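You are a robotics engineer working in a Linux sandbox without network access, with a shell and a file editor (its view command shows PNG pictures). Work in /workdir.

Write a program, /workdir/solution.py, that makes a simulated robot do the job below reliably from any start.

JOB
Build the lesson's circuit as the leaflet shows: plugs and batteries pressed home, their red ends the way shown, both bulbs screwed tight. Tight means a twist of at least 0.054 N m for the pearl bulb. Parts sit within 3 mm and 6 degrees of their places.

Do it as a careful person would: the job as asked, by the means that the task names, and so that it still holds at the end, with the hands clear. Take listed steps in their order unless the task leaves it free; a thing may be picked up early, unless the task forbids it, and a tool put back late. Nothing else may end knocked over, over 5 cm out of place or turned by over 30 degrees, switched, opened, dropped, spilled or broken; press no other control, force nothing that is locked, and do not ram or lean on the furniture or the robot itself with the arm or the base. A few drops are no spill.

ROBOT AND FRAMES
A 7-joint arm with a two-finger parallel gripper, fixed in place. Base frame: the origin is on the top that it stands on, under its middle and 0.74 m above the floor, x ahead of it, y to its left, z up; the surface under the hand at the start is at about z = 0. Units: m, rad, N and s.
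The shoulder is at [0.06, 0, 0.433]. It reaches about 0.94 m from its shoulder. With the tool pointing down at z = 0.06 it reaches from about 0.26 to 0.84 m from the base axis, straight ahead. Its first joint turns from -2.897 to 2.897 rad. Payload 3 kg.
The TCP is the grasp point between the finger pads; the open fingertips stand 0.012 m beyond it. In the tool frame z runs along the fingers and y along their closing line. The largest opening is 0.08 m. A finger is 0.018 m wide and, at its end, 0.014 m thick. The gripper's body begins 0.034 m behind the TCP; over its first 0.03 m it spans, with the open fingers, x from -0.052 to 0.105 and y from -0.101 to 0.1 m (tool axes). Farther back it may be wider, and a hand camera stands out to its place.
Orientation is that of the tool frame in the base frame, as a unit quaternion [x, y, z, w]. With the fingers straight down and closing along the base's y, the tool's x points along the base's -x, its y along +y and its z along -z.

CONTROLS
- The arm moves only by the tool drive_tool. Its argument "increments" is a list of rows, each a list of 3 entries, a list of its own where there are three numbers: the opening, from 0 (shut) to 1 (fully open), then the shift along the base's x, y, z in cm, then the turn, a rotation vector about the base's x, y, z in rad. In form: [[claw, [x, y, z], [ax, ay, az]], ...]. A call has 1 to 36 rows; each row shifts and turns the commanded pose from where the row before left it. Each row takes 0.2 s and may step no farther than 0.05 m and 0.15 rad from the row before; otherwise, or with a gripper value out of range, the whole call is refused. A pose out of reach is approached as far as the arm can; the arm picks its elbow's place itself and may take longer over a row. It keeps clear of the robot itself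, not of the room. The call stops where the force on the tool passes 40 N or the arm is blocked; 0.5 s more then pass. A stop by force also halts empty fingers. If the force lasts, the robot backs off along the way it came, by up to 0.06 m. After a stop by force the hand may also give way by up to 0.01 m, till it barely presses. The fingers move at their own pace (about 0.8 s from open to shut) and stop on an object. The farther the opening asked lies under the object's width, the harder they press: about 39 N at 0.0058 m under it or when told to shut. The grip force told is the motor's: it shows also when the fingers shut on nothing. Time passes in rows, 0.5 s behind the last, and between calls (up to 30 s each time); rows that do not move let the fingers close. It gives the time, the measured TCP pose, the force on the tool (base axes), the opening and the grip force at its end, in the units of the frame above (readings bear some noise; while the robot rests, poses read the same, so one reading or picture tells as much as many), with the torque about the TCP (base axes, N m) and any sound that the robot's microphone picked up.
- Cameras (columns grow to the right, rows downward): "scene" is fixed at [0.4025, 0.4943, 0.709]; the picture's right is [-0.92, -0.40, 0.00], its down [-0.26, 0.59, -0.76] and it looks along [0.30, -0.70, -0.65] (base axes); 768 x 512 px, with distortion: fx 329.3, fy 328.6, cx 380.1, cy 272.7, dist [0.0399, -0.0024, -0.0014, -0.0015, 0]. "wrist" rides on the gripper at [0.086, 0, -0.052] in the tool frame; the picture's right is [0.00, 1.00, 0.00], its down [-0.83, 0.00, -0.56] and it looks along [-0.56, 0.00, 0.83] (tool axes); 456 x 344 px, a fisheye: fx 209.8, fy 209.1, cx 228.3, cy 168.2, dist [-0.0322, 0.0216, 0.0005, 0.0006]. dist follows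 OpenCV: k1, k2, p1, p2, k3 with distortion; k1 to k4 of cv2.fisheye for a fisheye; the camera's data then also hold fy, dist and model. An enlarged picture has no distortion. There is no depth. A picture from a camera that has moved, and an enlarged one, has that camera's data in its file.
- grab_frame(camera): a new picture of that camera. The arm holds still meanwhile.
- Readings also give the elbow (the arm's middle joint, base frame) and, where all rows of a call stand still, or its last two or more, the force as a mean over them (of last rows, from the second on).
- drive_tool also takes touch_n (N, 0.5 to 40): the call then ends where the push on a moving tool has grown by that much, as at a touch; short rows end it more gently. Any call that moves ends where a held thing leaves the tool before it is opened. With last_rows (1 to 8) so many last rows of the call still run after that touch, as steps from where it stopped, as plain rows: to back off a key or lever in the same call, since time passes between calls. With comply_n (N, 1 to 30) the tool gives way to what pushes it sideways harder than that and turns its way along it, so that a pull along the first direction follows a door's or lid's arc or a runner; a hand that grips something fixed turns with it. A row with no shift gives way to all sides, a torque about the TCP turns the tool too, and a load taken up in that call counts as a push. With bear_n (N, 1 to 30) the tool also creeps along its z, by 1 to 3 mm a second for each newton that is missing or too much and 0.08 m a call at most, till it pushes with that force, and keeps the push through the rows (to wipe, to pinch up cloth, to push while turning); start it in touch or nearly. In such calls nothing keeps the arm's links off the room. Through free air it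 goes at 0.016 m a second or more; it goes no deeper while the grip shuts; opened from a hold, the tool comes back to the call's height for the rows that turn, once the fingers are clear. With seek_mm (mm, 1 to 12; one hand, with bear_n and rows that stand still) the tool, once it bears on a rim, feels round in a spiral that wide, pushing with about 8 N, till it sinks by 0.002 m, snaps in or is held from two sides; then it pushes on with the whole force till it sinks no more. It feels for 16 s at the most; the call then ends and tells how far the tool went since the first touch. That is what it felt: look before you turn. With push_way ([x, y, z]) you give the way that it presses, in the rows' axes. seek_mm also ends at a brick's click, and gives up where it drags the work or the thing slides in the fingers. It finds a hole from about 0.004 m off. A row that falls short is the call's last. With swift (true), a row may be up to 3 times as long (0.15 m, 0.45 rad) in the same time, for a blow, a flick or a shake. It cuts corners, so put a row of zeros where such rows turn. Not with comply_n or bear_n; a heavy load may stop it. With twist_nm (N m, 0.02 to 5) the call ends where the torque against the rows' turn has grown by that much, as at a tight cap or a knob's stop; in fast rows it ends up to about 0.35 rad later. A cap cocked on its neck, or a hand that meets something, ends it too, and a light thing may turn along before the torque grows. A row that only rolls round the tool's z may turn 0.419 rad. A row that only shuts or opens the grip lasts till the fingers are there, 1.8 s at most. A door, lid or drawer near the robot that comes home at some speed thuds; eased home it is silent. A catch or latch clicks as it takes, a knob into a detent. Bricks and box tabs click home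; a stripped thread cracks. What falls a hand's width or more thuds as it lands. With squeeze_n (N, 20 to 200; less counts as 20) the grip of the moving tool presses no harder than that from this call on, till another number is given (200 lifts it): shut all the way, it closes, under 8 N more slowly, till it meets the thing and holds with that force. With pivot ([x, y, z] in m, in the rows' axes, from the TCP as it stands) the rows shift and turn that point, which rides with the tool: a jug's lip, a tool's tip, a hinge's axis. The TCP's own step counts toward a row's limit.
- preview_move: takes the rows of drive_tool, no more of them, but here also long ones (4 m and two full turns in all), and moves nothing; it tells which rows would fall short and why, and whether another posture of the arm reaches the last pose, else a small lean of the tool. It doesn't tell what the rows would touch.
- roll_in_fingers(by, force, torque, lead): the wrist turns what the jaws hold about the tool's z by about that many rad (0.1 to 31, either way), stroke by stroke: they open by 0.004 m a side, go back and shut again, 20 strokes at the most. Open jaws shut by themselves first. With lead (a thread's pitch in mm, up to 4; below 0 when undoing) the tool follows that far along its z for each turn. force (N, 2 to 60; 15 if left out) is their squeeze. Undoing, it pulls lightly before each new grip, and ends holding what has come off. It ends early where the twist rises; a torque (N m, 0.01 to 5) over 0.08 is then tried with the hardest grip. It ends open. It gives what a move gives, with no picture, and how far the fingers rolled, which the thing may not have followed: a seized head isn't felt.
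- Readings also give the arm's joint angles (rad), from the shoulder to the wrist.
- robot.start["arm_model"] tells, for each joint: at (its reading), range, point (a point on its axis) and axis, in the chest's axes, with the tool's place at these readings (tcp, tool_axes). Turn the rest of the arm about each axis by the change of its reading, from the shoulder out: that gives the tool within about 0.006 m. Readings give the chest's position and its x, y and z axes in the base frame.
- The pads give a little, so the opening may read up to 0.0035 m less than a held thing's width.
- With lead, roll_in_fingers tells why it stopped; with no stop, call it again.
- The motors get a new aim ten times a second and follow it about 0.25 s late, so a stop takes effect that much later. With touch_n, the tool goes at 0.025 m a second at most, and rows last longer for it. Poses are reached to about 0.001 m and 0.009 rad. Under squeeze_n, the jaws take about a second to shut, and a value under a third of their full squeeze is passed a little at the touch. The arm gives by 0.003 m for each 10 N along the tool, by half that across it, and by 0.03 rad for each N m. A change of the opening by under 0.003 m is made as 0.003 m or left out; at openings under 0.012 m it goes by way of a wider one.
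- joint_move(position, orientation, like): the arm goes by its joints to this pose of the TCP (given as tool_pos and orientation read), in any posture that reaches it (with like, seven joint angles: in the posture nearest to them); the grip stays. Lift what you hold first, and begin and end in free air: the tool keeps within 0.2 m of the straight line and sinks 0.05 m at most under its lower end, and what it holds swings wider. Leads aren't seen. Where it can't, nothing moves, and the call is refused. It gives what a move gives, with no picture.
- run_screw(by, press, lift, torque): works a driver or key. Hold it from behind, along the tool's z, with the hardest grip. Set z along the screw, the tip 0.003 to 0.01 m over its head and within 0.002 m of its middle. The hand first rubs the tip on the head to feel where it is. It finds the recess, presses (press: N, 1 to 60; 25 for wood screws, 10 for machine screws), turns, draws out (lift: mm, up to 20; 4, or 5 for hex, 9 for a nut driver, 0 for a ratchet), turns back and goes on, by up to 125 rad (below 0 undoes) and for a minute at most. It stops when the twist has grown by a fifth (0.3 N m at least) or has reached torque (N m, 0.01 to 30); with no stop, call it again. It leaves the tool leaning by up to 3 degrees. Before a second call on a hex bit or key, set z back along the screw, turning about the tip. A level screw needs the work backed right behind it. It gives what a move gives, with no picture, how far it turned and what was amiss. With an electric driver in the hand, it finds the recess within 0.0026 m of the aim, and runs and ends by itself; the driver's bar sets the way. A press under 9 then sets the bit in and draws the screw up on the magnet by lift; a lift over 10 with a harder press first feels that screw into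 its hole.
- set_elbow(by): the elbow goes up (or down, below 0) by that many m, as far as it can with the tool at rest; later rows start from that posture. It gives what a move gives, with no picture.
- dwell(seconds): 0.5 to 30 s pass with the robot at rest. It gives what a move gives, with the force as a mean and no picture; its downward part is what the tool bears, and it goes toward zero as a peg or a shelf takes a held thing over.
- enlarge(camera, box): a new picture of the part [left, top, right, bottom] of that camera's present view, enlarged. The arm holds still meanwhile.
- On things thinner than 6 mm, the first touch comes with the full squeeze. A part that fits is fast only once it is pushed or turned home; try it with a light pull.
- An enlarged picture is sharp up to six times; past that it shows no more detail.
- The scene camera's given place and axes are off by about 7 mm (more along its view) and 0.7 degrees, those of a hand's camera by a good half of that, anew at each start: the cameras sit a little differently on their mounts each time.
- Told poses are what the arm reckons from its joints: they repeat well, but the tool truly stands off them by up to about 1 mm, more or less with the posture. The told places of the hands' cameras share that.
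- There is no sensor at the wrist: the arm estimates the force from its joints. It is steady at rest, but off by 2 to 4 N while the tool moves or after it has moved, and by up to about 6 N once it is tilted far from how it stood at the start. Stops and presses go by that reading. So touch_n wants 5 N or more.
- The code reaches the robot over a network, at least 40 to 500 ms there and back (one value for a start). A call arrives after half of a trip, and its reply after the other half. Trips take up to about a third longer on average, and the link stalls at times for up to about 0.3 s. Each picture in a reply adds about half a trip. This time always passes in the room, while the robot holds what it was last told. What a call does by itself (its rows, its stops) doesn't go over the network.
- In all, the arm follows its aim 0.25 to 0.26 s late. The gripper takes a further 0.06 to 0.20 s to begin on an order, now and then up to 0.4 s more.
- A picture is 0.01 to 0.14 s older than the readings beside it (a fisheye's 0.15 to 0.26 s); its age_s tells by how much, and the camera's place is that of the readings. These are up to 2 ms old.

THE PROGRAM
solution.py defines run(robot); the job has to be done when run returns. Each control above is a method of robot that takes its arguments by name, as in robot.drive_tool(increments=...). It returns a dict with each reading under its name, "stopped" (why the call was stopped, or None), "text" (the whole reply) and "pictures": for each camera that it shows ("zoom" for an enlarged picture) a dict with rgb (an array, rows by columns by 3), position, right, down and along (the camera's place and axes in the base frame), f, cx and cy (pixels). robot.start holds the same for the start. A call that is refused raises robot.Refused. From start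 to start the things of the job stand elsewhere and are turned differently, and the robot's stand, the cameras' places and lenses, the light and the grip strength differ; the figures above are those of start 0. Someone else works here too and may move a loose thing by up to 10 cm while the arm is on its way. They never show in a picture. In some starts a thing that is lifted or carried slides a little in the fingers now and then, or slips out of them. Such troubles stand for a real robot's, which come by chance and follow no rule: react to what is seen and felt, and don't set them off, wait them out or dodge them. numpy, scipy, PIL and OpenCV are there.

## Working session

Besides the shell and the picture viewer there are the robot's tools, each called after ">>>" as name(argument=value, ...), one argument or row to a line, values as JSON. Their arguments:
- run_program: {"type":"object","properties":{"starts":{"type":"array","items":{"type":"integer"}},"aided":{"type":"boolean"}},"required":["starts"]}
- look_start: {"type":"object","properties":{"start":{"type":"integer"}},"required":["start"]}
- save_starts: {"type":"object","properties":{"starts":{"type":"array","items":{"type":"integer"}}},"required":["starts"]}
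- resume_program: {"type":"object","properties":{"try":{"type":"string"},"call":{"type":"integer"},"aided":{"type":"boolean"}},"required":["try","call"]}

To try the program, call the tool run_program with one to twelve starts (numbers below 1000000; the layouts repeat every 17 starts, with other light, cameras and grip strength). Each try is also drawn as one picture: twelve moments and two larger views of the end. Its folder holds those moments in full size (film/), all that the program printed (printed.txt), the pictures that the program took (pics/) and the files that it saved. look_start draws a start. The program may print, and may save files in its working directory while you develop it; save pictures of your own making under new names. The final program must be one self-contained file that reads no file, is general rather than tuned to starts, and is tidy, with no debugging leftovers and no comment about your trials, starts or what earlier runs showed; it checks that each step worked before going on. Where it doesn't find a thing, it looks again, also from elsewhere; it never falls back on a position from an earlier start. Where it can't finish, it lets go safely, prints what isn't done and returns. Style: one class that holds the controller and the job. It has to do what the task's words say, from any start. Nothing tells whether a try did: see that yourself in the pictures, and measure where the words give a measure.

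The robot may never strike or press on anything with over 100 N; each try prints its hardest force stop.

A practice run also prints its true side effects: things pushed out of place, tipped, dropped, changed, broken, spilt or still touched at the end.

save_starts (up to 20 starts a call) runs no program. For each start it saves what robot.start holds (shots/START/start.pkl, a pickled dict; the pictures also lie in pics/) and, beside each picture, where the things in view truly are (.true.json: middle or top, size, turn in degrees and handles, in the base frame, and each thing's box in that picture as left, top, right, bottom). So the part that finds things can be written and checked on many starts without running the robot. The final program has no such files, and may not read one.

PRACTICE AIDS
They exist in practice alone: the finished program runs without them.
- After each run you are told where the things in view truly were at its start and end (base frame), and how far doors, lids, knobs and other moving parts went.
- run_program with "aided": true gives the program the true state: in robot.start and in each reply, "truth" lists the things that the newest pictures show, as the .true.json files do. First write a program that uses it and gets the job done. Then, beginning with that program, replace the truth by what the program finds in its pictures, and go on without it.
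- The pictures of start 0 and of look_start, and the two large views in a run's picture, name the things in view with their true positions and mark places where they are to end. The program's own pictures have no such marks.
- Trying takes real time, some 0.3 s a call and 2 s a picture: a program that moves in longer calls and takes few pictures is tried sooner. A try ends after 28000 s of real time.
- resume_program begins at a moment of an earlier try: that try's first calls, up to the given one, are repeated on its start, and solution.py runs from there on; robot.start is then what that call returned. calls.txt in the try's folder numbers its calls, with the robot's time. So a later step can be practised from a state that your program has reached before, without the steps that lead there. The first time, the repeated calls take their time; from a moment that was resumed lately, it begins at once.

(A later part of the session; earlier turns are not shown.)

```bash
cd /workdir; cat src/f_planning.py src/g_handling.py
```

```text
    # ------------------------------------------------------------ planning grips

    def spots(self, part, place):
        """Where the part may be set down: at its place, in a rack's free holes, or lying on a free patch."""
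        kind, here, spots = part.kind, (self.tool if part is self.held else part.pose)[:3, 3], []
        goals = ('home', 'entry') if place else ('patch',) if part is self.held else ('rack', 'patch')

        def add(role, board, T, rim, cost, tips=()):
            alike = [T @ turned for turned in kind.alike]
            cost += 0 if role in ('home', 'entry') else 3 * np.linalg.norm(T[:3, 3] - here)
            poses = alike + [moved(each @ spun(X, tip * DEG), 3 * MM * Z) for each in alike for tip in tips]
            spots.append(SimpleNamespace(role=role, board=board, poses=np.array(poses), resting=len(alike), rest=T, rim=rim,
                                         cost=cost, final=role in goals))

        if place and kind is not BULB:
            add('home', self.panel, self.panel.pose @ place.pose, kind.rim, 0.0)
        if place and kind.entry:
            add('entry', self.panel, moved(self.panel.pose @ place.pose, kind.entry * Z), kind.rim - kind.entry, 2.0)
        others = np.array([other.pose[:2, 3] for other in self.parts if other is not self.held] + [(9, 9)])
        for rack in self.boards[1:]:
            holes = rack.kind.bulb_holes if kind is BULB else rack.kind.cradles if kind is BATTERY else rack.kind.sockets
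            for (x, y), yaw in itertools.product(holes, (0, np.pi)[:1 + (len(kind.alike) == 1)]):
                T = rack.pose @ flat(x * MM, y * MM, RACK_TOP + kind.rests[-1][2] * MM, yaw)
                if np.linalg.norm(others - T[:2, 3], axis=1).min() > 0.036:
                    add('rack', rack, T, kind.rim, 0.6)
        axis, angle, height = kind.rests[0]
        lying = Rotation.align_vectors([turn(Y, angle * DEG) @ Z], [axis])[0].as_matrix()
        plug_sides = (0, np.pi) if len(kind.alike) == 1 else (0,)
        for point, yaw, side in itertools.product(self.free_patches(here), np.arange(8) * np.pi / 4, plug_sides):
            T = pose(point + (height + 1) * MM * Z, turn(Z, yaw) @ lying) @ spun(X, side)
            add('patch', None, T, 0.0, 1.6, (-20, 20) if len(kind.alike) < 3 else ())
        return spots

    def free_patches(self, near):
        """A few points on the table or a rack with much room round them, the first ones near the given point."""
        x, y = np.meshgrid(np.arange(-0.45, 0.46, 0.015), np.arange(-0.21, 0.13, 0.015))
        points = apply(self.panel.pose, np.column_stack([x.ravel(), y.ravel(), 0 * x.ravel()]))
        rim = 0.035 * np.array([X, -X, Y, -Y])
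        heights = ground(points[:, None] + rim, self.boards)
        points[:, 2] = heights[:, 0]
        frames, halves = self.room()
        gaps = point_gaps(points + 0.012 * Z, frames, halves)
        gaps[frames[:, 2, 3] + halves[:, 2] < points[:, 2:] + MM] = 1
        scores = np.minimum(gaps.min(1), 0.08) - 0.2 * np.abs(np.hypot(*points[:, :2].T) - 0.5) + points[:, 2]
        scores[(np.ptp(heights, axis=1) > 0) | (points[:, 2] > RACK_TOP) | (gaps.min(1) < 0.035)] = -np.inf
        patches = []
        for pull in (0.25, 0.25, 0.1, 0, 0, 0):
            if np.isfinite(scores.max()):
                patches.append(points[np.argmax(scores - pull * np.linalg.norm(points - near, axis=1))])
                scores[np.linalg.norm(points - patches[-1], axis=1) < 0.09] = -np.inf
        return patches

    def tightness(self, tools, opening, room, leniency=0.0):
        """A cost for each tool pose that grows as the hand comes close to something; infinite where it would touch."""
        near = point_gaps(tools[:, :3, 3].mean(0), *room) < 0.22
        gaps = box_gaps(tools, fingers(opening) + HAND_BODY, (room[0][near], room[1][near]), 0.015)
        tips, rest = gaps[:, :2].min(1) + leniency - 0.5 * MM, gaps[:, 2:].min(1) + leniency - 2 * MM
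        least = np.minimum(tips, rest)
        costs = 2 * np.exp(-tips / (1.5 * MM)) + 3 * np.exp(-rest / (3 * MM)) + 4 * (least < 0)
        return np.where(least > -MM, costs, np.inf)

    def misgivings(self, tools):
        """A cost for each tool pose that is like those tried since the last part got home."""
        return sum(4 * np.exp(-10 * (((tools - T) * [1, 1, 1, 20]) ** 2).sum((-2, -1))) for T in self.attempts)

    def way_up(self, tool, width, room, load=(), may_slide=False):
        """A clear way between a tool pose and free air: its cost, the shifts down and up, and the posture at its top.

        A load that lies under an edge is slid out from there first.
        """
        def clear(shifts, boxes, needed):
            return box_gaps([moved(tool, shift) for shift in shifts], boxes, room).min() > needed

        def postures_along(shifts):
            path = [lowest]
            for shift in shifts:
                joints = nearest_posture(moved(tool, shift), path[-1])
                if joints is None or np.abs(joints - path[-1]).max() > 0.45:
                    return None
                path.append(joints)
            return np.array(path) if arm_gaps(np.array(path), room).min() > ARM_GAP else None

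        lowest, cost = self.best_posture(tool, room, ARM_GAP)
        hand, outward = HAND_BODY + fingers(width + 2 * PLAY), unit((tool[:3, 3] - SHOULDER) * [1, 1, 0])
        rise = max(HOVER - tool[2, 3] - LIFT, 0.01)
        slides = [0 * Z] + [reach * turn(Z, k * np.pi / 6) @ X for reach in (0.02, 0.035) for k in range(12) if may_slide]
        for slant in () if lowest is None else (Z, Z + 0.7 * outward, Z - 0.4 * outward, Z + 1.5 * outward):
            shifts = np.array([LIFT * Z / 2] + [LIFT * Z + rise * slant * share for share in (0, 0.3, 0.65, 1)])
            path = postures_along(shifts) if clear(shifts[1:], hand, 2 * MM) else None
            for slide in () if path is None else slides:
                level = [3 * MM * Z + slide * share for share in (0.3, 0.65, 1)]
                if load and not clear(shifts[1:] + slide, load, 2 * MM):
                    continue
                if slide.any() and not (clear([*level, *shifts + slide], hand, MM)
                                        and clear([level[-1], shifts[0] + slide], load, 0)):
                    continue
                cost += max(strain(path).max() - strain(lowest), 0) + np.linalg.norm(slant - Z) + 2 * slide.any()
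                up = [level[0] * Z, level[-1]] if slide.any() else []
                return SimpleNamespace(cost=cost, joints=path[-1], down=shifts[[-1, 1]], up=[*up, *shifts[[1, -1]] + slide])
        return SimpleNamespace(cost=np.inf)

    def cheapest_chain(self, part, spots, families):
        """The best chain of grips from the first spot to a final one: its cost and its links, or None.

        Every grip at every spot starts with a hopeful cost. Those on the best chain are then checked, first for the hand
        and then for the arm, until the best chain holds only checked ones.
        """
        room = self.room(part)
        tools = np.concatenate([family.tools for family in families])
        widths = np.concatenate([np.full(len(family.tools), family.width) for family in families])
        for spot in spots:
            tilt = np.arccos(np.clip(-spot.poses[:, 2, :3] @ tools[:, :3, 2].T, -1, 1)) / DEG
            spot.costs = np.where(tilt < 62, (tilt / (22 if spot.role == 'home' else 44)) ** 2, np.inf) + USUAL_STRAIN
            spot.costs += np.concatenate([family.costs for family in families]) / 2
            spot.costs += self.misgivings(spot.poses[:, None] @ tools)
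            spot.screened, spot.ways = False, {}
        if spots[0].role == 'hand':
            spots[0].costs = np.where(np.arange(len(tools)) == 0, 0, np.inf)[None]
            spots[0].screened, spots[0].ways = True, {(0, 0): None}
        final = np.array([spot.final for spot in spots])
        put = np.array([spot.costs.min(0) + spot.cost for spot in spots])
        take = np.array([spot.costs[:spot.resting].min(0) for spot in spots])
        while True:
            rest = np.where(final, 0, np.inf)
            for _ in range(4):
                onward = (put + rest[:, None]).min(0)
                rest = np.where(final, 0, (take + onward).min(1))
            if not np.isfinite(rest[0]):
                return None
            chain, here = [], 0
            while not final[here]:
                grip = np.argmin(take[here] + onward)
                there = np.argmin(put[:, grip] + rest)
                chain += [(here, spots[here].costs[:spots[here].resting, grip].argmin(), grip),
                          (there, spots[there].costs[:, grip].argmin(), grip)]
                here = there
            doubtful = [(spots[n].screened, n, k, grip) for n, k, grip in chain if (k, grip) not in spots[n].ways]
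            if not doubtful:
                return rest[0], [SimpleNamespace(spot=spots[n], pose=spots[n].poses[k], tool=spots[n].poses[k] @ tools[grip],
                                                 width=widths[grip], way=spots[n].ways[k, grip]) for n, k, grip in chain]
            screened, n, k, grip = min(doubtful, key=lambda entry: entry[0])
            spot = spots[n]
            if screened:
                load = placed(inverse(tools[grip]), part.kind.boxes)
                spot.ways[k, grip] = self.way_up(spot.poses[k] @ tools[grip], widths[grip], room, load, spot.role == 'start')
                spot.costs[k, grip] += max(spot.ways[k, grip].cost - USUAL_STRAIN, 0)
            else:
                for width in set(widths):
                    rows, columns = np.nonzero(np.isfinite(spot.costs) & (widths == width))
                    if len(rows):
                        spot.costs[rows, columns] += self.tightness(spot.poses[rows] @ tools[columns], width + 2 * PLAY, room,
                                                                    self.boldness * (spot.role == 'start'))
                spot.screened = True
            put[n], take[n] = spot.costs.min(0) + spot.cost, spot.costs[:spot.resting].min(0)

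    def start_spot(self, part, role):
        poses = np.array([part.pose @ turned for turned in part.kind.alike])
        return SimpleNamespace(role=role, poses=poses, resting=len(poses), cost=np.inf, final=False)

    def plan(self, part, place):
        """How to take the part, from where it lies or from the fingers, to its place; with no place, to a free spot."""
        if part is self.held:
            grip = SimpleNamespace(width=self.gap, tools=inverse(self.in_hand)[None], costs=np.zeros(1))
            return self.cheapest_chain(part, [self.start_spot(part, 'hand')] + self.spots(part, place), [grip] + part.kind.grips)
        return self.cheapest_chain(part, [self.start_spot(part, 'start')] + self.spots(part, place), part.kind.grips)

    def blockers(self, part):
        """The loose parts round a part, the nearest first, if it could be taken without them."""
        def distance(other):
            return np.linalg.norm(other.pose[:3, 3] - part.pose[:3, 3])

        known = self.parts
        near = [other for other in sorted(known, key=distance)[1:] if not other.place and distance(other) < 0.15]
        self.parts = [other for other in known if all(other is not neighbour for neighbour in near)]
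        helps = near and self.plan(part, None)
        self.parts = known
        return near if helps else []

    def plan_fastening(self, part):
        """The best way to bring the hand onto a part that stands at its place."""
        room, family = self.room(part), part.kind.fastening
        turns = part.kind.alike[:18:2] if part.kind is BULB else [np.eye(4)]
        tools = part.pose @ np.array([turned @ tool for turned in turns for tool in family.tools])
        costs = self.tightness(tools, family.width + 2 * PLAY, room) + np.tile(family.costs, len(turns)) + self.misgivings(tools)
        ways = [(self.way_up(tools[k], family.width, room), k) for k in np.nonzero(np.isfinite(costs))[0]]
        way, k = min(ways, key=lambda option: option[0].cost + costs[option[1]], default=(None, None))
        if way is None or not np.isfinite(way.cost):
            self.lose(part, part.pose[:3, 3], 'is out of reach')
        return SimpleNamespace(tool=tools[k], width=family.width, way=way)

    def plan_push(self, frame, length, pushed, riders=()):
        """A way for the shut fingers to push a thing, and what rides on it, along the frame's x from its origin; or None."""
        before, after = self.room(), self.room(pushed, *riders)
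        tools, push = frame @ PUSHES.tools, length * frame[:3, 0]
        costs = self.tightness(tools, 0, before)
        for share in np.linspace(0.2, 1, 5):
            free = np.isfinite(costs)
            if free.any():
                costs[free] = np.maximum(costs[free], self.tightness(pose(share * push) @ tools[free], 0, after))
        costs += PUSHES.costs + self.misgivings(tools)
        for k in np.argsort(costs)[:min(np.isfinite(costs).sum(), 6)]:
            down, up = self.way_up(tools[k], -2 * PLAY, before), self.way_up(moved(tools[k], push), 0, after)
            if np.isfinite(down.cost + up.cost):
                return SimpleNamespace(cost=costs[k], tool=tools[k], push=push, way=down, way_out=up, pushed=pushed)
        return None

    def plan_shove(self, part):
        """A push that slides a part along the ground to where it can be gripped, or None."""
        room, start, moves = self.room(part), part.pose, []
        level = ground(start[:3, 3], self.boards)
        corners = np.vstack([solid.points for solid in part.kind.shape.solids]) @ start[:3, :3].T
        for heading in np.arange(0, 360, 5) * DEG:
            frame = flat(*start[:2, 3], level, heading)
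            slid = [moved(start, length * frame[:3, 0] + 3 * MM * Z) for length in np.linspace(0.01, SHOVE, 6)]
            if box_gaps(slid, part.kind.boxes, room).min() > -MM and ground(slid[-1][:3, 3], self.boards) == level:
                moves.append(self.plan_push(frame @ pose((corners @ frame[:3, 0]).min() * X), SHOVE, part))
        for move in sorted(filter(None, moves), key=lambda move: move.cost):
            part.pose = moved(start, move.push)
            helps = self.plan(part, None)
            part.pose = start
            if helps:
                return move
        return None

    def plan_slide(self, board, handles, worth, least):
        """The push at one of a board's handles that does the most for the worth of its pose; None if none adds the least."""
        riders, options = self.riders(board), []
        room, enough = self.room(board, *riders), worth(board.pose) + least
        for handle, length in itertools.product(handles, np.arange(0.01, 0.05, 0.004)):
            end = board.pose @ handle @ flat(length, 0, 0, SWERVE * length * inverse(handle)[1, 3]) @ inverse(handle)
            if (np.linalg.norm(end[:2, 3] - board.origin[:2, 3]) < STRAY and worth(end) > enough
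                    and box_gaps([moved(end, 6 * MM * Z)], board.kind.boxes[:1], room).min() > 2 * MM):
                options.append((worth(end) - 0.1 * length, board.pose @ handle, length + 4 * MM))
        options.sort(key=lambda option: -option[0])
        moves = (self.plan_push(frame, length, board, riders) for _, frame, length in options)
        return min(itertools.islice(filter(None, moves), 8), key=lambda move: round(move.cost), default=None)

    def plan_elbow_room(self):
        """A push on a battery holder that slides the panel back, if an open place is too close to the trunk; or None."""
        def worth(T):
            return min(ELBOW_ROOM, *(np.hypot(*((T @ place.pose)[:3, 3] - SHOULDER)[:2]) for place in self.open_places()))

        return self.plan_slide(self.panel, POSTS, worth, 6 * MM)

    def plan_widening(self, part):
        """A push that slides a board away from a part that lies close beside it, or None."""
        for board in self.boards[::-1]:
            def worth(T, slab=board.kind.boxes[:1]):
                return box_gaps([part.pose], part.kind.boxes, stacked(placed(T, slab)), 0.04).min()

            beside = worth(board.pose) < 0.02 and not ground(part.pose[:3, 3], [board])
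            move = beside and self.plan_slide(board, board.kind.handles, worth, 0.016)
            if move:
                return move
        return None
    # ------------------------------------------------------------ handling parts

    def lower(self, height):
        """Down to the height unless the hand meets something first; how far above it the hand then is."""
        self.shift((height - self.tool[2, 3]) * Z, step=0.003, touch_n=7)
        return self.tool[2, 3] - height

    def reach(self, part, link):
        """Brings the open fingers to just above a part; the tool's pose at the part."""
        self.attempts.append(link.tool)
        self.withdraw()
        self.set_opening(FULL_OPENING)
        self.travel(link.way.joints)
        own = inverse(part.pose) @ link.tool
        self.confirm(part)
        tool = part.pose @ own
        self.claw = (link.width + 2 * PLAY) / FULL_OPENING
        self.way_out = [moved(tool, shift) for shift in link.way.down[::-1]]
        self.settle([moved(tool, shift) for shift in (*link.way.down, 0.018 * Z)])
        return tool

    def grasp(self, part, link):
        """Closes the fingers on a part; the tool's pose at the part."""
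        tool = self.reach(part, link)
        if self.lower(tool[2, 3]) > 2 * MM:
            self.lose(part, part.pose[:3, 3], 'did not let the fingers past')
        self.set_opening(0, squeeze_n=part.kind.squeeze)
        if not min(link.width - 4 * MM, 0.014) < self.gap < link.width + 3 * MM:
            self.set_opening(link.width + 2 * PLAY)
            self.lose(part, part.pose[:3, 3], 'was not caught')
        return tool

    def pick(self, part, link):
        tool = self.grasp(part, link)
        self.held, self.in_hand, self.fumbles = part, inverse(self.tool) @ part.pose, 0
        self.in_hand[1, 3] = (inverse(tool) @ part.pose)[1, 3]
        self.way_out = [moved(tool, shift) for shift in link.way.up]
        self.withdraw()
        self.sight_held()

    def release(self):
        """Lets go of the part where it is now."""
        self.held.pose, self.held = self.tool @ self.in_hand, None
        self.set_opening(self.gap + 2 * PLAY)

    def lay_down(self, height):
        """Lowers the held part onto what is under it and lets go."""
        part = self.held
        self.lower(height)
        self.release()
        self.follow(part, part.pose[:3, 3])

    def shove(self, move, force):
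        """Makes a planned push with the shut fingers, with no more than about that force; how far they went."""
        self.attempts.append(move.tool)
        self.withdraw()
        self.set_opening(0)
        self.descend(move.tool, move.way)
        if self.lower(move.tool[2, 3]) < 2 * MM:
            ahead, idle = unit(move.push), self.force
            for _ in range(round(move.push @ ahead / STRIDE)):
                if not self.shift(STRIDE * ahead) or (idle - self.force) @ ahead > force:
                    break
            self.shift(-3 * MM * ahead)
            self.way_out = [moved(self.aim, shift) for shift in move.way_out.up]
        return self.tool[:3, 3] - move.tool[:3, 3]

    def put(self, link, place):
        """Carries the held part to the planned spot and sets it down there."""
        part, spot = self.held, link.spot
        self.attempts.append(link.tool)
        self.descend(link.tool, link.way)
        if spot.role == 'patch':
            return self.lay_down(link.tool[2, 3] - 2 * MM)
        own = inverse(spot.board.pose) @ link.pose
        self.heard = ''
        tool = self.insert(spot, own)
        if spot.role == 'home':
            self.push_home(tool[2, 3])
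        self.way_out[0] = moved(self.aim, LIFT * Z)
        self.release()
        left_at, part.pose = part.pose[:3, 3], spot.board.pose @ own
        if spot.role != 'rack':
            part.place, part.done = place, part.kind is not BULB and 'snap' in self.heard
            part.pose = moved(self.panel.pose @ place.pose, (0 if part.done else max(left_at[2] - part.kind.home, 0)) * Z)
        self.withdraw()
        if np.hypot(*(left_at - part.pose[:3, 3])[:2]) > 2 * MM:
            self.refind(spot.board)

    def insert(self, spot, own):
        """Lines the held part up with its holes by sight, and lowers it in or feels for them; the tool's pose at the spot."""
        part = self.held
        for _ in range(2):
            self.sight_held()
            tool = self.sight_board(spot.board, (spot.board.pose @ own)[:3, 3]) @ own @ inverse(self.in_hand)
            if not np.isfinite(self.tightness(tool[None], self.gap + 2 * PLAY, self.room(), 1.5 * MM)[0]):
                raise Setback(f'the {part.kind.name} has shifted in the fingers')
            self.way_out[0] = moved(tool, LIFT * Z)
            self.settle([moved(tool, (spot.rim + 4 * MM) * Z)])
            entered = tool[2, 3] + (spot.rim - 8 * MM if spot.role == 'home' else 0)
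            if self.lower(entered) > 3.2 * MM:
                self.drive([self.aim] * 2, bear_n=8, seek_mm=5, push_way=[0, 0, -1])
                self.aim = self.tool
            if self.tool[2, 3] < entered + 3.2 * MM:
                return tool
            self.drive([moved(self.aim, 8 * MM * Z), self.way_out[0]])
        raise Setback(f'the {part.kind.name} does not go into its holes')

    def push_home(self, height):
        """Pushes down step by step till the part snaps in, then takes the load off.

        Under load the arm gives way sideways, which would cock the part and jam it; each step makes up for that.
        """
        line = self.tool[:3, 3]
        while 'snap' not in self.heard and self.force[2] < 29 and self.aim[2, 3] > height - 9 * MM:
            if not self.shift((line - self.tool[:3, 3]) * [1, 1, 0] - 2 * MM * Z):
                break
        self.drive([moved(self.tool, 0.5 * MM * Z)])

    def press(self, part):
        """Presses a part that stands at its place home, with both fingertips on its top."""
        tool = self.reach(part, self.plan_fastening(part))
        height = tool[2, 3] - part.pose[2, 3] + part.kind.home
        self.heard = ''
        self.lower(tool[2, 3] + MM)
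        self.push_home(height)
        part.done = 'snap' in self.heard or self.tool[2, 3] < height + MM
        if not part.done:
            self.lose(part, part.pose[:3, 3], 'did not snap in')
        part.pose = self.panel.pose @ part.place.pose
        self.withdraw()

    def screw(self, part):
        """Turns a bulb that stands in its socket till the twist stops it at once."""
        self.grasp(part, self.plan_fastening(part))
        for _ in range(5):
            reply = self.call('roll_in_fingers', by=20, force=20, torque=TIGHT, lead=1.8)
            part.done = 'twist' in str(reply['stopped']) and abs(reply['fingers rolled']) < 0.3
            if part.done:
                break
        self.aim, self.claw = self.tool, self.gap / FULL_OPENING
        self.way_out = [pose(T[:3, 3], self.tool[:3, :3]) for T in self.way_out]
        if not part.done:
            self.lose(part, part.pose[:3, 3], 'did not get tight')
        part.pose = self.panel.pose @ part.place.pose
        self.withdraw()
```

```bash
cd /workdir; cat src/a_geometry.py src/b_models.py | cut -c1-200 | head -330
```

```text
"""Builds the lesson circuit: eleven plugs, two bulbs and two batteries, in the leaflet's order."""
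import heapq
import itertools
from contextlib import suppress
from types import SimpleNamespace

import cv2
import numpy as np
from scipy import ndimage
from scipy.spatial.transform import Rotation

# ---------------------------------------------------------------- poses and boxes

X, Y, Z = np.eye(3)
MM = 0.001
DEG = np.pi / 180


def turn(axis, angle=1.0):
    return Rotation.from_rotvec(np.asarray(axis, float) * angle).as_matrix()


def pose(place=(0, 0, 0), axes=None):
    T = np.eye(4)
    T[:3, 3] = place
    if axes is not None:
        T[:3, :3] = axes
    return T


def spun(axis, angle):
    return pose(axes=turn(axis, angle))


def flat(x, y, z, yaw=0.0):
    return pose((x, y, z), turn(Z, yaw))


def inverse(T):
    return pose(-T[:3, :3].T @ T[:3, 3], T[:3, :3].T)


def apply(T, points):
    return np.asarray(points, float) @ T[:3, :3].T + T[:3, 3]


def moved(T, shift):
    return pose(T[:3, 3] + shift, T[:3, :3])


def nudged(T, step):
    """T shifted by step[:3] and turned about its own origin by step[3:], both in base axes."""
    return pose(T[:3, 3] + step[:3], turn(step[3:]) @ T[:3, :3])


def difference(T, start):
    """The step for which nudged(start, step) is T."""
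    return np.r_[T[:3, 3] - start[:3, 3], Rotation.from_matrix(T[:3, :3] @ start[:3, :3].T).as_rotvec()]


def unit(v):
    return v / np.maximum(np.linalg.norm(v, axis=-1, keepdims=True), 1e-12)


def span(x, y, z):
    """A box, as (pose, half sizes), from its extents in mm."""
    limits = np.sort(np.array([x, y, z], float)) * MM
    return pose(limits.mean(1)), (limits[:, 1] - limits[:, 0]) / 2


def placed(T, boxes):
    return [(T @ frame, half) for frame, half in boxes]


def stacked(boxes):
    return np.array([b[0] for b in boxes]), np.array([b[1] for b in boxes])


def point_gaps(points, frames, halves):
    """Signed distance of every point to every box."""
    local = np.einsum('...bi,bij->...bj', points[..., None, :] - frames[:, :3, 3], frames[:, :3, :3])
    out = np.abs(local) - halves
    return np.linalg.norm(np.maximum(out, 0), axis=-1) + np.minimum(out.max(-1), 0)


def pair_gaps(A, a, B, b):
    """Gap between paired boxes along their best separating axis."""
    R = A[:, :3, :3].transpose(0, 2, 1) @ B[:, :3, :3]
    t = np.einsum('nji,nj->ni', A[:, :3, :3], B[:, :3, 3] - A[:, :3, 3])
    M = np.abs(R)
    own = np.abs(t) - a - np.einsum('nij,nj->ni', M, b)
    other = np.abs(np.einsum('nij,ni->nj', R, t)) - b - np.einsum('nij,ni->nj', M, a)
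    i, j = [1, 2, 0], [2, 0, 1]
    cross = (np.abs(t[:, j, None] * R[:, i] - t[:, i, None] * R[:, j])
             - a[:, i, None] * M[:, j] - a[:, j, None] * M[:, i]
             - b[:, None, i] * M[:, :, j] - b[:, None, j] * M[:, :, i])
    length = np.sqrt(np.maximum(1 - R ** 2, 1e-12))
    cross = np.where(length > 0.05, cross / length, -1.0)
    return np.maximum(np.maximum(own.max(1), other.max(1)), cross.max((1, 2)))


def box_gaps(poses, boxes, room, cap=0.03):
    """Gap, up to cap, between the room and each of the boxes when they ride on each of the poses."""
    frames, halves = stacked(boxes)
    frames = np.asarray(poses)[:, None] @ frames
    near = point_gaps(frames[..., :3, 3], *room) - np.linalg.norm(halves, axis=1)[:, None] < cap
    n, k, b = np.nonzero(near)
    gaps = np.full(frames.shape[:2], cap)
    if len(n):
        np.minimum.at(gaps, (n, k), pair_gaps(frames[n, k], halves[k], room[0][b], room[1][b]))
    return gaps


def hidden(points, eye, frames, halves):
    """Which of the points a box hides from the eye."""
    start = np.einsum('bi,bij->bj', eye - frames[:, :3, 3], frames[:, :3, :3])
    way = np.einsum('ni,bij->nbj', points - eye, frames[:, :3, :3])
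    way = np.where(np.abs(way) < 1e-9, 1e-9, way)
    first, second = (-halves - start) / way, (halves - start) / way
    enter, leave = np.minimum(first, second).max(2), np.maximum(first, second).min(2)
    return ((enter < leave) & (enter > 0) & (enter < 0.995)).any(1)


# ---------------------------------------------------------------- the arm and its hand

SHOULDER = np.array([0.06, 0.0, 0.433])
UPPER_ARM, FOREARM, ELBOW_OFFSET = 0.316, 0.384, 0.0825
LINKS = [(0, 0, 0), (0, 0, -90), (0, UPPER_ARM, 90), (ELBOW_OFFSET, 0, 90),
         (-ELBOW_OFFSET, FOREARM, -90), (0, 0, 90), (0.088, 0, 90)]
JOINT_SIGN = np.array([1, 1, 1, -1, 1, -1, 1.0])
JOINT_ZERO = np.array([0, 0, 0, 0, 0, np.pi, np.pi / 4])
JOINT_RANGE = np.array([[-2.8, 2.8], [-1.68, 1.68], [-2.8, 2.8], [0.58, 3.0], [-2.8, 2.8], [-0.53, 2.3], [-3.6, 2.03]])
FLANGE_TO_TOOL = flat(0, 0, 0.207, 135 * DEG)

# Balls that cover the links: link, then middle and radius in mm.
BALLS = np.array([
    (0, 0, 0, -310, 66), (0, 0, 0, -270, 70), (0, 0, 0, -230, 64), (0, 0, 0, -190, 60), (0, 0, 0, -140, 60),
    (0, 0, -30, -80, 60), (0, 0, -72, 0, 60), (1, 0, 0, 72, 60), (1, 0, 0, 0, 60), (1, 0, -80, 30, 60),
    (1, 0, -150, 0, 60), (2, 0, 0, -90, 60), (2, 40, 30, -40, 60), (2, 82, 55, 0, 60), (3, 0, 0, 55, 60),
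    (3, -40, 40, 30, 60), (3, -82, 100, 0, 60), (4, 0, 0, -220, 60), (4, 0, 60, -160, 45), (4, 0, 85, -100, 35),
    (4, 0, 85, -50, 40), (4, 0, 75, 0, 55), (4, 0, 30, 0, 52), (5, 0, 0, 5, 52), (5, 45, 15, 0, 52),
    (5, 88, 35, 0, 48), (5, 88, -10, 0, 46), (6, 0, 0, 70, 47), (6, 42, 42, 80, 38)])
TRUNK, WRIST, SWINGING = slice(0, 12), slice(18, None), slice(10, None)

HAND_BODY = [span((-21, 21), (-101, 101), (-45, -34)), span((-26, 26), (-104, 104), (-60, -45)),
             span((-32, 32), (-104, 104), (-128, -60)), span((-53, -30), (-22, 22), (-86, -44)),
             (pose((0.0935, 0, -0.0675), turn(Y, -34 * DEG)), np.array([15, 18, 13]) * MM),
             (pose((0.055, 0, -0.087), turn(Y, -20 * DEG)), np.array([32, 10, 7]) * MM)]
STAND = [span((-200, 143), (-139, 221), (68, 101)), span((-100, 60), (-96, 96), (100, 240)),
         span((-210, -120), (130, 220), (100, 1000))]
DOWNWARD = np.diag([-1.0, 1.0, -1.0])
FULL_OPENING = 0.08
HAND_MARGIN = 0.014  # The robot keeps its hand this much farther from its trunk than the boxes and balls would.


def fingers(opening):
    """Boxes of both fingers; the first two are the tips."""
    g = opening / 2 / MM
    return [span((-w, w), (side * (g + inner), side * (g + outer)), z)
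            for w, inner, outer, z in ((9, 0, 14.5, (-7, 12)), (10, 4, 21, (-16, -7)), (11, 10, 27, (-34, -16)))
            for side in (1, -1)]


def link(index, angle):
    a, d, twist = LINKS[index]
    c, s, ct, st = np.cos(angle), np.sin(angle), np.cos(twist * DEG), np.sin(twist * DEG)
    T = np.zeros(np.shape(angle) + (4, 4))
    T[..., 0, 0], T[..., 0, 1], T[..., 0, 3], T[..., 3, 3] = c, -s, a, 1
    T[..., 1, 0], T[..., 1, 1], T[..., 1, 2], T[..., 1, 3] = s * ct, c * ct, -st, -st * d
    T[..., 2, 0], T[..., 2, 1], T[..., 2, 2], T[..., 2, 3] = s * st, c * st, ct, ct * d
    return T


def link_frames(joints):
    """Frames of the seven links and, last, of the tool."""
    angles = np.asarray(joints) * JOINT_SIGN + JOINT_ZERO
    frames = [pose(SHOULDER)]
    for i in range(7):
        frames.append(frames[-1] @ link(i, angles[..., i]))
    return np.stack(frames[1:] + [frames[-1] @ FLANGE_TO_TOOL], -3)


def postures(tool, last=None):
    """All joint angles that give the tool's pose, for a sweep of the last joint."""
    last = (np.linspace(*JOINT_RANGE[6], 110) if last is None else last) + JOINT_ZERO[6]
    sixth = tool @ inverse(FLANGE_TO_TOOL) @ np.linalg.inv(link(6, last))
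    back = np.einsum('nji,nj->ni', sixth[:, :3, :3], SHOULDER - sixth[:, :3, 3])
    upper, fore = np.hypot(UPPER_ARM, ELBOW_OFFSET), np.hypot(FOREARM, ELBOW_OFFSET)
    with np.errstate(invalid='ignore', divide='ignore'):
        elbow = (np.arccos((upper ** 2 + fore ** 2 - (back ** 2).sum(1)) / (2 * upper * fore))
                 + np.arctan2(UPPER_ARM, ELBOW_OFFSET) + np.arctan2(FOREARM, ELBOW_OFFSET) - 2 * np.pi)
        across = ELBOW_OFFSET * (1 - np.cos(elbow)) - UPPER_ARM * np.sin(elbow)
        along = ELBOW_OFFSET * np.sin(elbow) - UPPER_ARM * np.cos(elbow) - FOREARM
        roll = np.arcsin(back[:, 2] / across)
    good = np.tile(np.nonzero(np.isfinite(roll))[0], 2)
    roll = np.where(np.arange(len(good)) < len(good) // 2, roll[good], np.pi - roll[good])
    pitch = np.arctan2(along[good], across[good] * np.cos(roll)) - np.arctan2(back[good, 1], back[good, 0])
    lower = link(3, elbow[good]) @ link(4, roll) @ link(5, pitch)
    R = sixth[good, :3, :3] @ lower[:, :3, :3].transpose(0, 2, 1)
    angles = np.vstack([np.column_stack([np.arctan2(s * R[:, 1, 2], s * R[:, 0, 2]),
                                         s * np.arccos(np.clip(R[:, 2, 2], -1, 1)),
                                         np.arctan2(s * R[:, 2, 1], -s * R[:, 2, 0]),
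                                         elbow[good], roll, pitch, last[good]]) for s in (1, -1)])
    middle = JOINT_RANGE.mean(1)
    joints = ((angles - JOINT_ZERO) * JOINT_SIGN - middle + np.pi) % (2 * np.pi) - np.pi + middle
    return joints[((joints >= JOINT_RANGE[:, 0]) & (joints <= JOINT_RANGE[:, 1])).all(1)]


def nearest_posture(tool, joints):
    """The posture for the tool's pose that is closest to the given one, or None."""
    sweep = np.r_[np.linspace(-0.1, 0.1, 81), np.linspace(-1, 1, 100)]
    found = postures(tool, joints[6] + sweep)
    return found[np.argmin(((found - joints) ** 2).sum(1))] if len(found) else None


def strain(joints):
    """Grows near the joints' limits and with an awkward elbow or wrist."""
    room = np.minimum(joints - JOINT_RANGE[:, 0], JOINT_RANGE[:, 1] - joints)
    return 1.5 * np.exp(-room / 0.1).sum(-1) + 0.3 * joints[..., 2] ** 2 + 0.1 * joints[..., 4] ** 2


def arm_gaps(joints, room):
    """Least gap of the links to the room, and of wrist and hand to the arm's own trunk."""
    frames = link_frames(joints)
    own = frames[:, BALLS[:, 0]]
    middles = np.einsum('nkij,kj->nki', own[..., :3, :3], BALLS[:, 1:4] * MM) + own[..., :3, 3]
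    radii = BALLS[:, 4] * MM
    to_room = (point_gaps(middles[:, SWINGING], *room).min(2) - radii[SWINGING]).min(1)
    apart = np.linalg.norm(middles[:, WRIST, None] - middles[:, None, TRUNK], axis=-1)
    to_wrist = (apart - radii[WRIST, None] - radii[TRUNK]).min((1, 2))
    trunk = np.einsum('nki,nij->nkj', middles[:, TRUNK] - frames[:, 7, None, :3, 3], frames[:, 7, :3, :3])
    to_hand = (point_gaps(trunk, *stacked(HAND_BODY + fingers(FULL_OPENING)[:2])).min(2) - radii[TRUNK]).min(1)
    return np.minimum(to_room, np.minimum(to_wrist, to_hand - HAND_MARGIN))


# ---------------------------------------------------------------- what the things look like (sizes in mm)

# A paint: its place in the chroma plane, how far it may fade or deepen, and its range of log brightness.
PAINTS = {name: np.array(values, np.float32) for name, values in dict(
    blue=(-0.33, -0.072, 0.45, 1.2, -0.5, 1.0), navy=(-0.18, -0.025, 0.5, 1.15, -1.0, 0.05),
    green=(-0.06, 0.24, 0.35, 1.3, -0.8, 1.0), yellow=(0.34, 0.1, 0.55, 1.25, -0.6, 1.0),
    orange=(0.44, -0.04, 0.58, 1.25, -0.5, 1.0), red=(0.38, -0.2, 0.35, 1.8, -0.8, 1.0),
    wood=(0.15, 0.005, 0.65, 1.6, -0.6, 1.0), brass=(0.2, 0.07, 0.4, 1.6, -0.3, 1.0),
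    black=(-0.03, -0.01, -1.5, 1.2, -2.2, -0.15), grey=(-0.04, -0.005, -0.5, 1.2, -0.35, 0.55),
    white=(-0.02, 0.0, -1.5, 1.2, 0.3, 1.3), steel=(-0.03, 0.0, -2.0, 2.0, -0.4, 1.3),
    hole=(0.1, 0.0, 0.0, 2.0, -2.2, -0.3)).items()}


def block(paint, half, bevel, middle=(0, 0, 0)):
    """A convex solid: a box with rounded edges."""
    corner = unit(np.array([c for c in itertools.product(range(4), repeat=3) if sum(c) == 3], float))
    signs = np.array(list(itertools.product((-1, 1), repeat=3)))
    points = (signs[:, None] * (np.subtract(half, bevel) + bevel * corner)).reshape(-1, 3) + middle
    core = (pose(np.multiply(middle, MM)), (np.array(half) - 0.4 * bevel - 0.1) * MM)
    return SimpleNamespace(points=points * MM, paint=PAINTS[paint], core=core)


def lathe(paint, profile, frame=np.eye(4)):
    """A convex solid turned about z from (radius, height) pairs."""
    angles = np.linspace(0, 2 * np.pi, 20, endpoint=False)
    points = np.array([(r * np.cos(a), r * np.sin(a), z) for r, z in profile for a in angles]) * MM
    radius = max(r for r, _ in profile)
    heights = [z for r, z in profile if r > 0.7 * radius]
    side = (-0.62 * radius, 0.62 * radius)
    core = placed(frame, [span(side, side, (min(heights) + 0.2, max(heights) - 0.2))])[0]
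    return SimpleNamespace(points=apply(frame, points), paint=PAINTS[paint], core=core)


def bounds(solid):
    return span(*np.c_[solid.points.min(0), solid.points.max(0)] / MM)


def along(ring, spacing):
    """Evenly spaced points on a closed polygon, and the polygon's direction at each."""
    sides = np.roll(ring, -1, 0) - ring
    ends = np.cumsum(np.linalg.norm(sides[:, :2], axis=1))
    count = max(4, int(ends[-1] / spacing))
    places = (np.arange(count) + 0.5) * ends[-1] / count
    k = np.searchsorted(ends, places)
    share = (ends[k] - places) / np.linalg.norm(sides[k, :2], axis=1)
    return ring[k] + (1 - share[:, None]) * sides[k], sides[k]


def mark(paint, corners, height, spacing=2.0, frame=np.eye(4)):
    """The border of a flat printed shape, as rows of point, direction, facing and paint."""
    points, ways = along(np.c_[corners, np.full(len(corners), height)], spacing)
    rest = np.tile(np.r_[frame[:3, 2], paint], (len(points), 1))
    return np.c_[apply(frame, points * MM), unit(ways) @ frame[:3, :3].T, rest]


def oblong(x, y):
    (left, right), (low, high) = sorted(x), sorted(y)
    return np.array([(left, low), (right, low), (right, high), (left, high)], float)


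def disc(x, y, radius):
    angles = np.linspace(0, 2 * np.pi, 48, endpoint=False)
    return np.c_[x + radius * np.cos(angles), y + radius * np.sin(angles)]


def shape(solids, marks=(), spacing=2 * MM):
    return SimpleNamespace(solids=solids, marks=np.vstack([np.zeros((0, 15)), *marks]), spacing=spacing,
                           cores=[solid.core for solid in solids])


PANEL_TOP, RACK_TOP = 26 * MM, 22 * MM
PIN_OFFSET = 19
ROWS, COLUMNS = (87, 29, -29, -87), (-88, 0, 88)
SOCKETS = [(-108, ROWS[0]), (108, ROWS[0])] + [(x, y) for y in ROWS[1:] for x in COLUMNS]
HOLDERS = [(-34, ROWS[0]), (34, ROWS[0])]
POSTS = [flat(x * MM, (ROWS[0] - 10 * way) * MM, PANEL_TOP, way * np.pi / 2) for x in (0, -53, 53) for way in (1, -1)]
RINGS = np.array([(x + side * PIN_OFFSET, y) for x, y in SOCKETS for side in (-1, 1)])


def walls(slab):
    """Frames on a board's walls at which the fingertips may push it, along their x."""
    x, y, top = slab.points.max(0)
    return [flat(0, 0, top - 12 * MM, k * np.pi / 2) @ flat(-depth, aside * MM, 0)
            for k, depth in enumerate((x, y, x, y)) for aside in range(-60, 61, 20)]


def panel_model():
    marks = [mark(PAINTS['brass'], disc(x, y, 5), 26.5) for x, y in RINGS]
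    holders = [block(paint, half, 0.5, (x + shift, y, 26 + half[2])) for x, y in HOLDERS for paint, shift, half in (
        ('red', -28.25, (2, 8, 8)), ('black', -19, (3, 10, 7)), ('black', 19, (3, 10, 7)), ('black', 28.25, (2, 8, 8)))]
    slab = block('white', (160, 120, 13), 0.5, (0, 0, 13))
    return SimpleNamespace(shape=shape([slab, *holders], marks, 6 * MM), top=PANEL_TOP, handles=POSTS + walls(slab),
                           boxes=[bounds(solid) for solid in (slab, *holders)])
```

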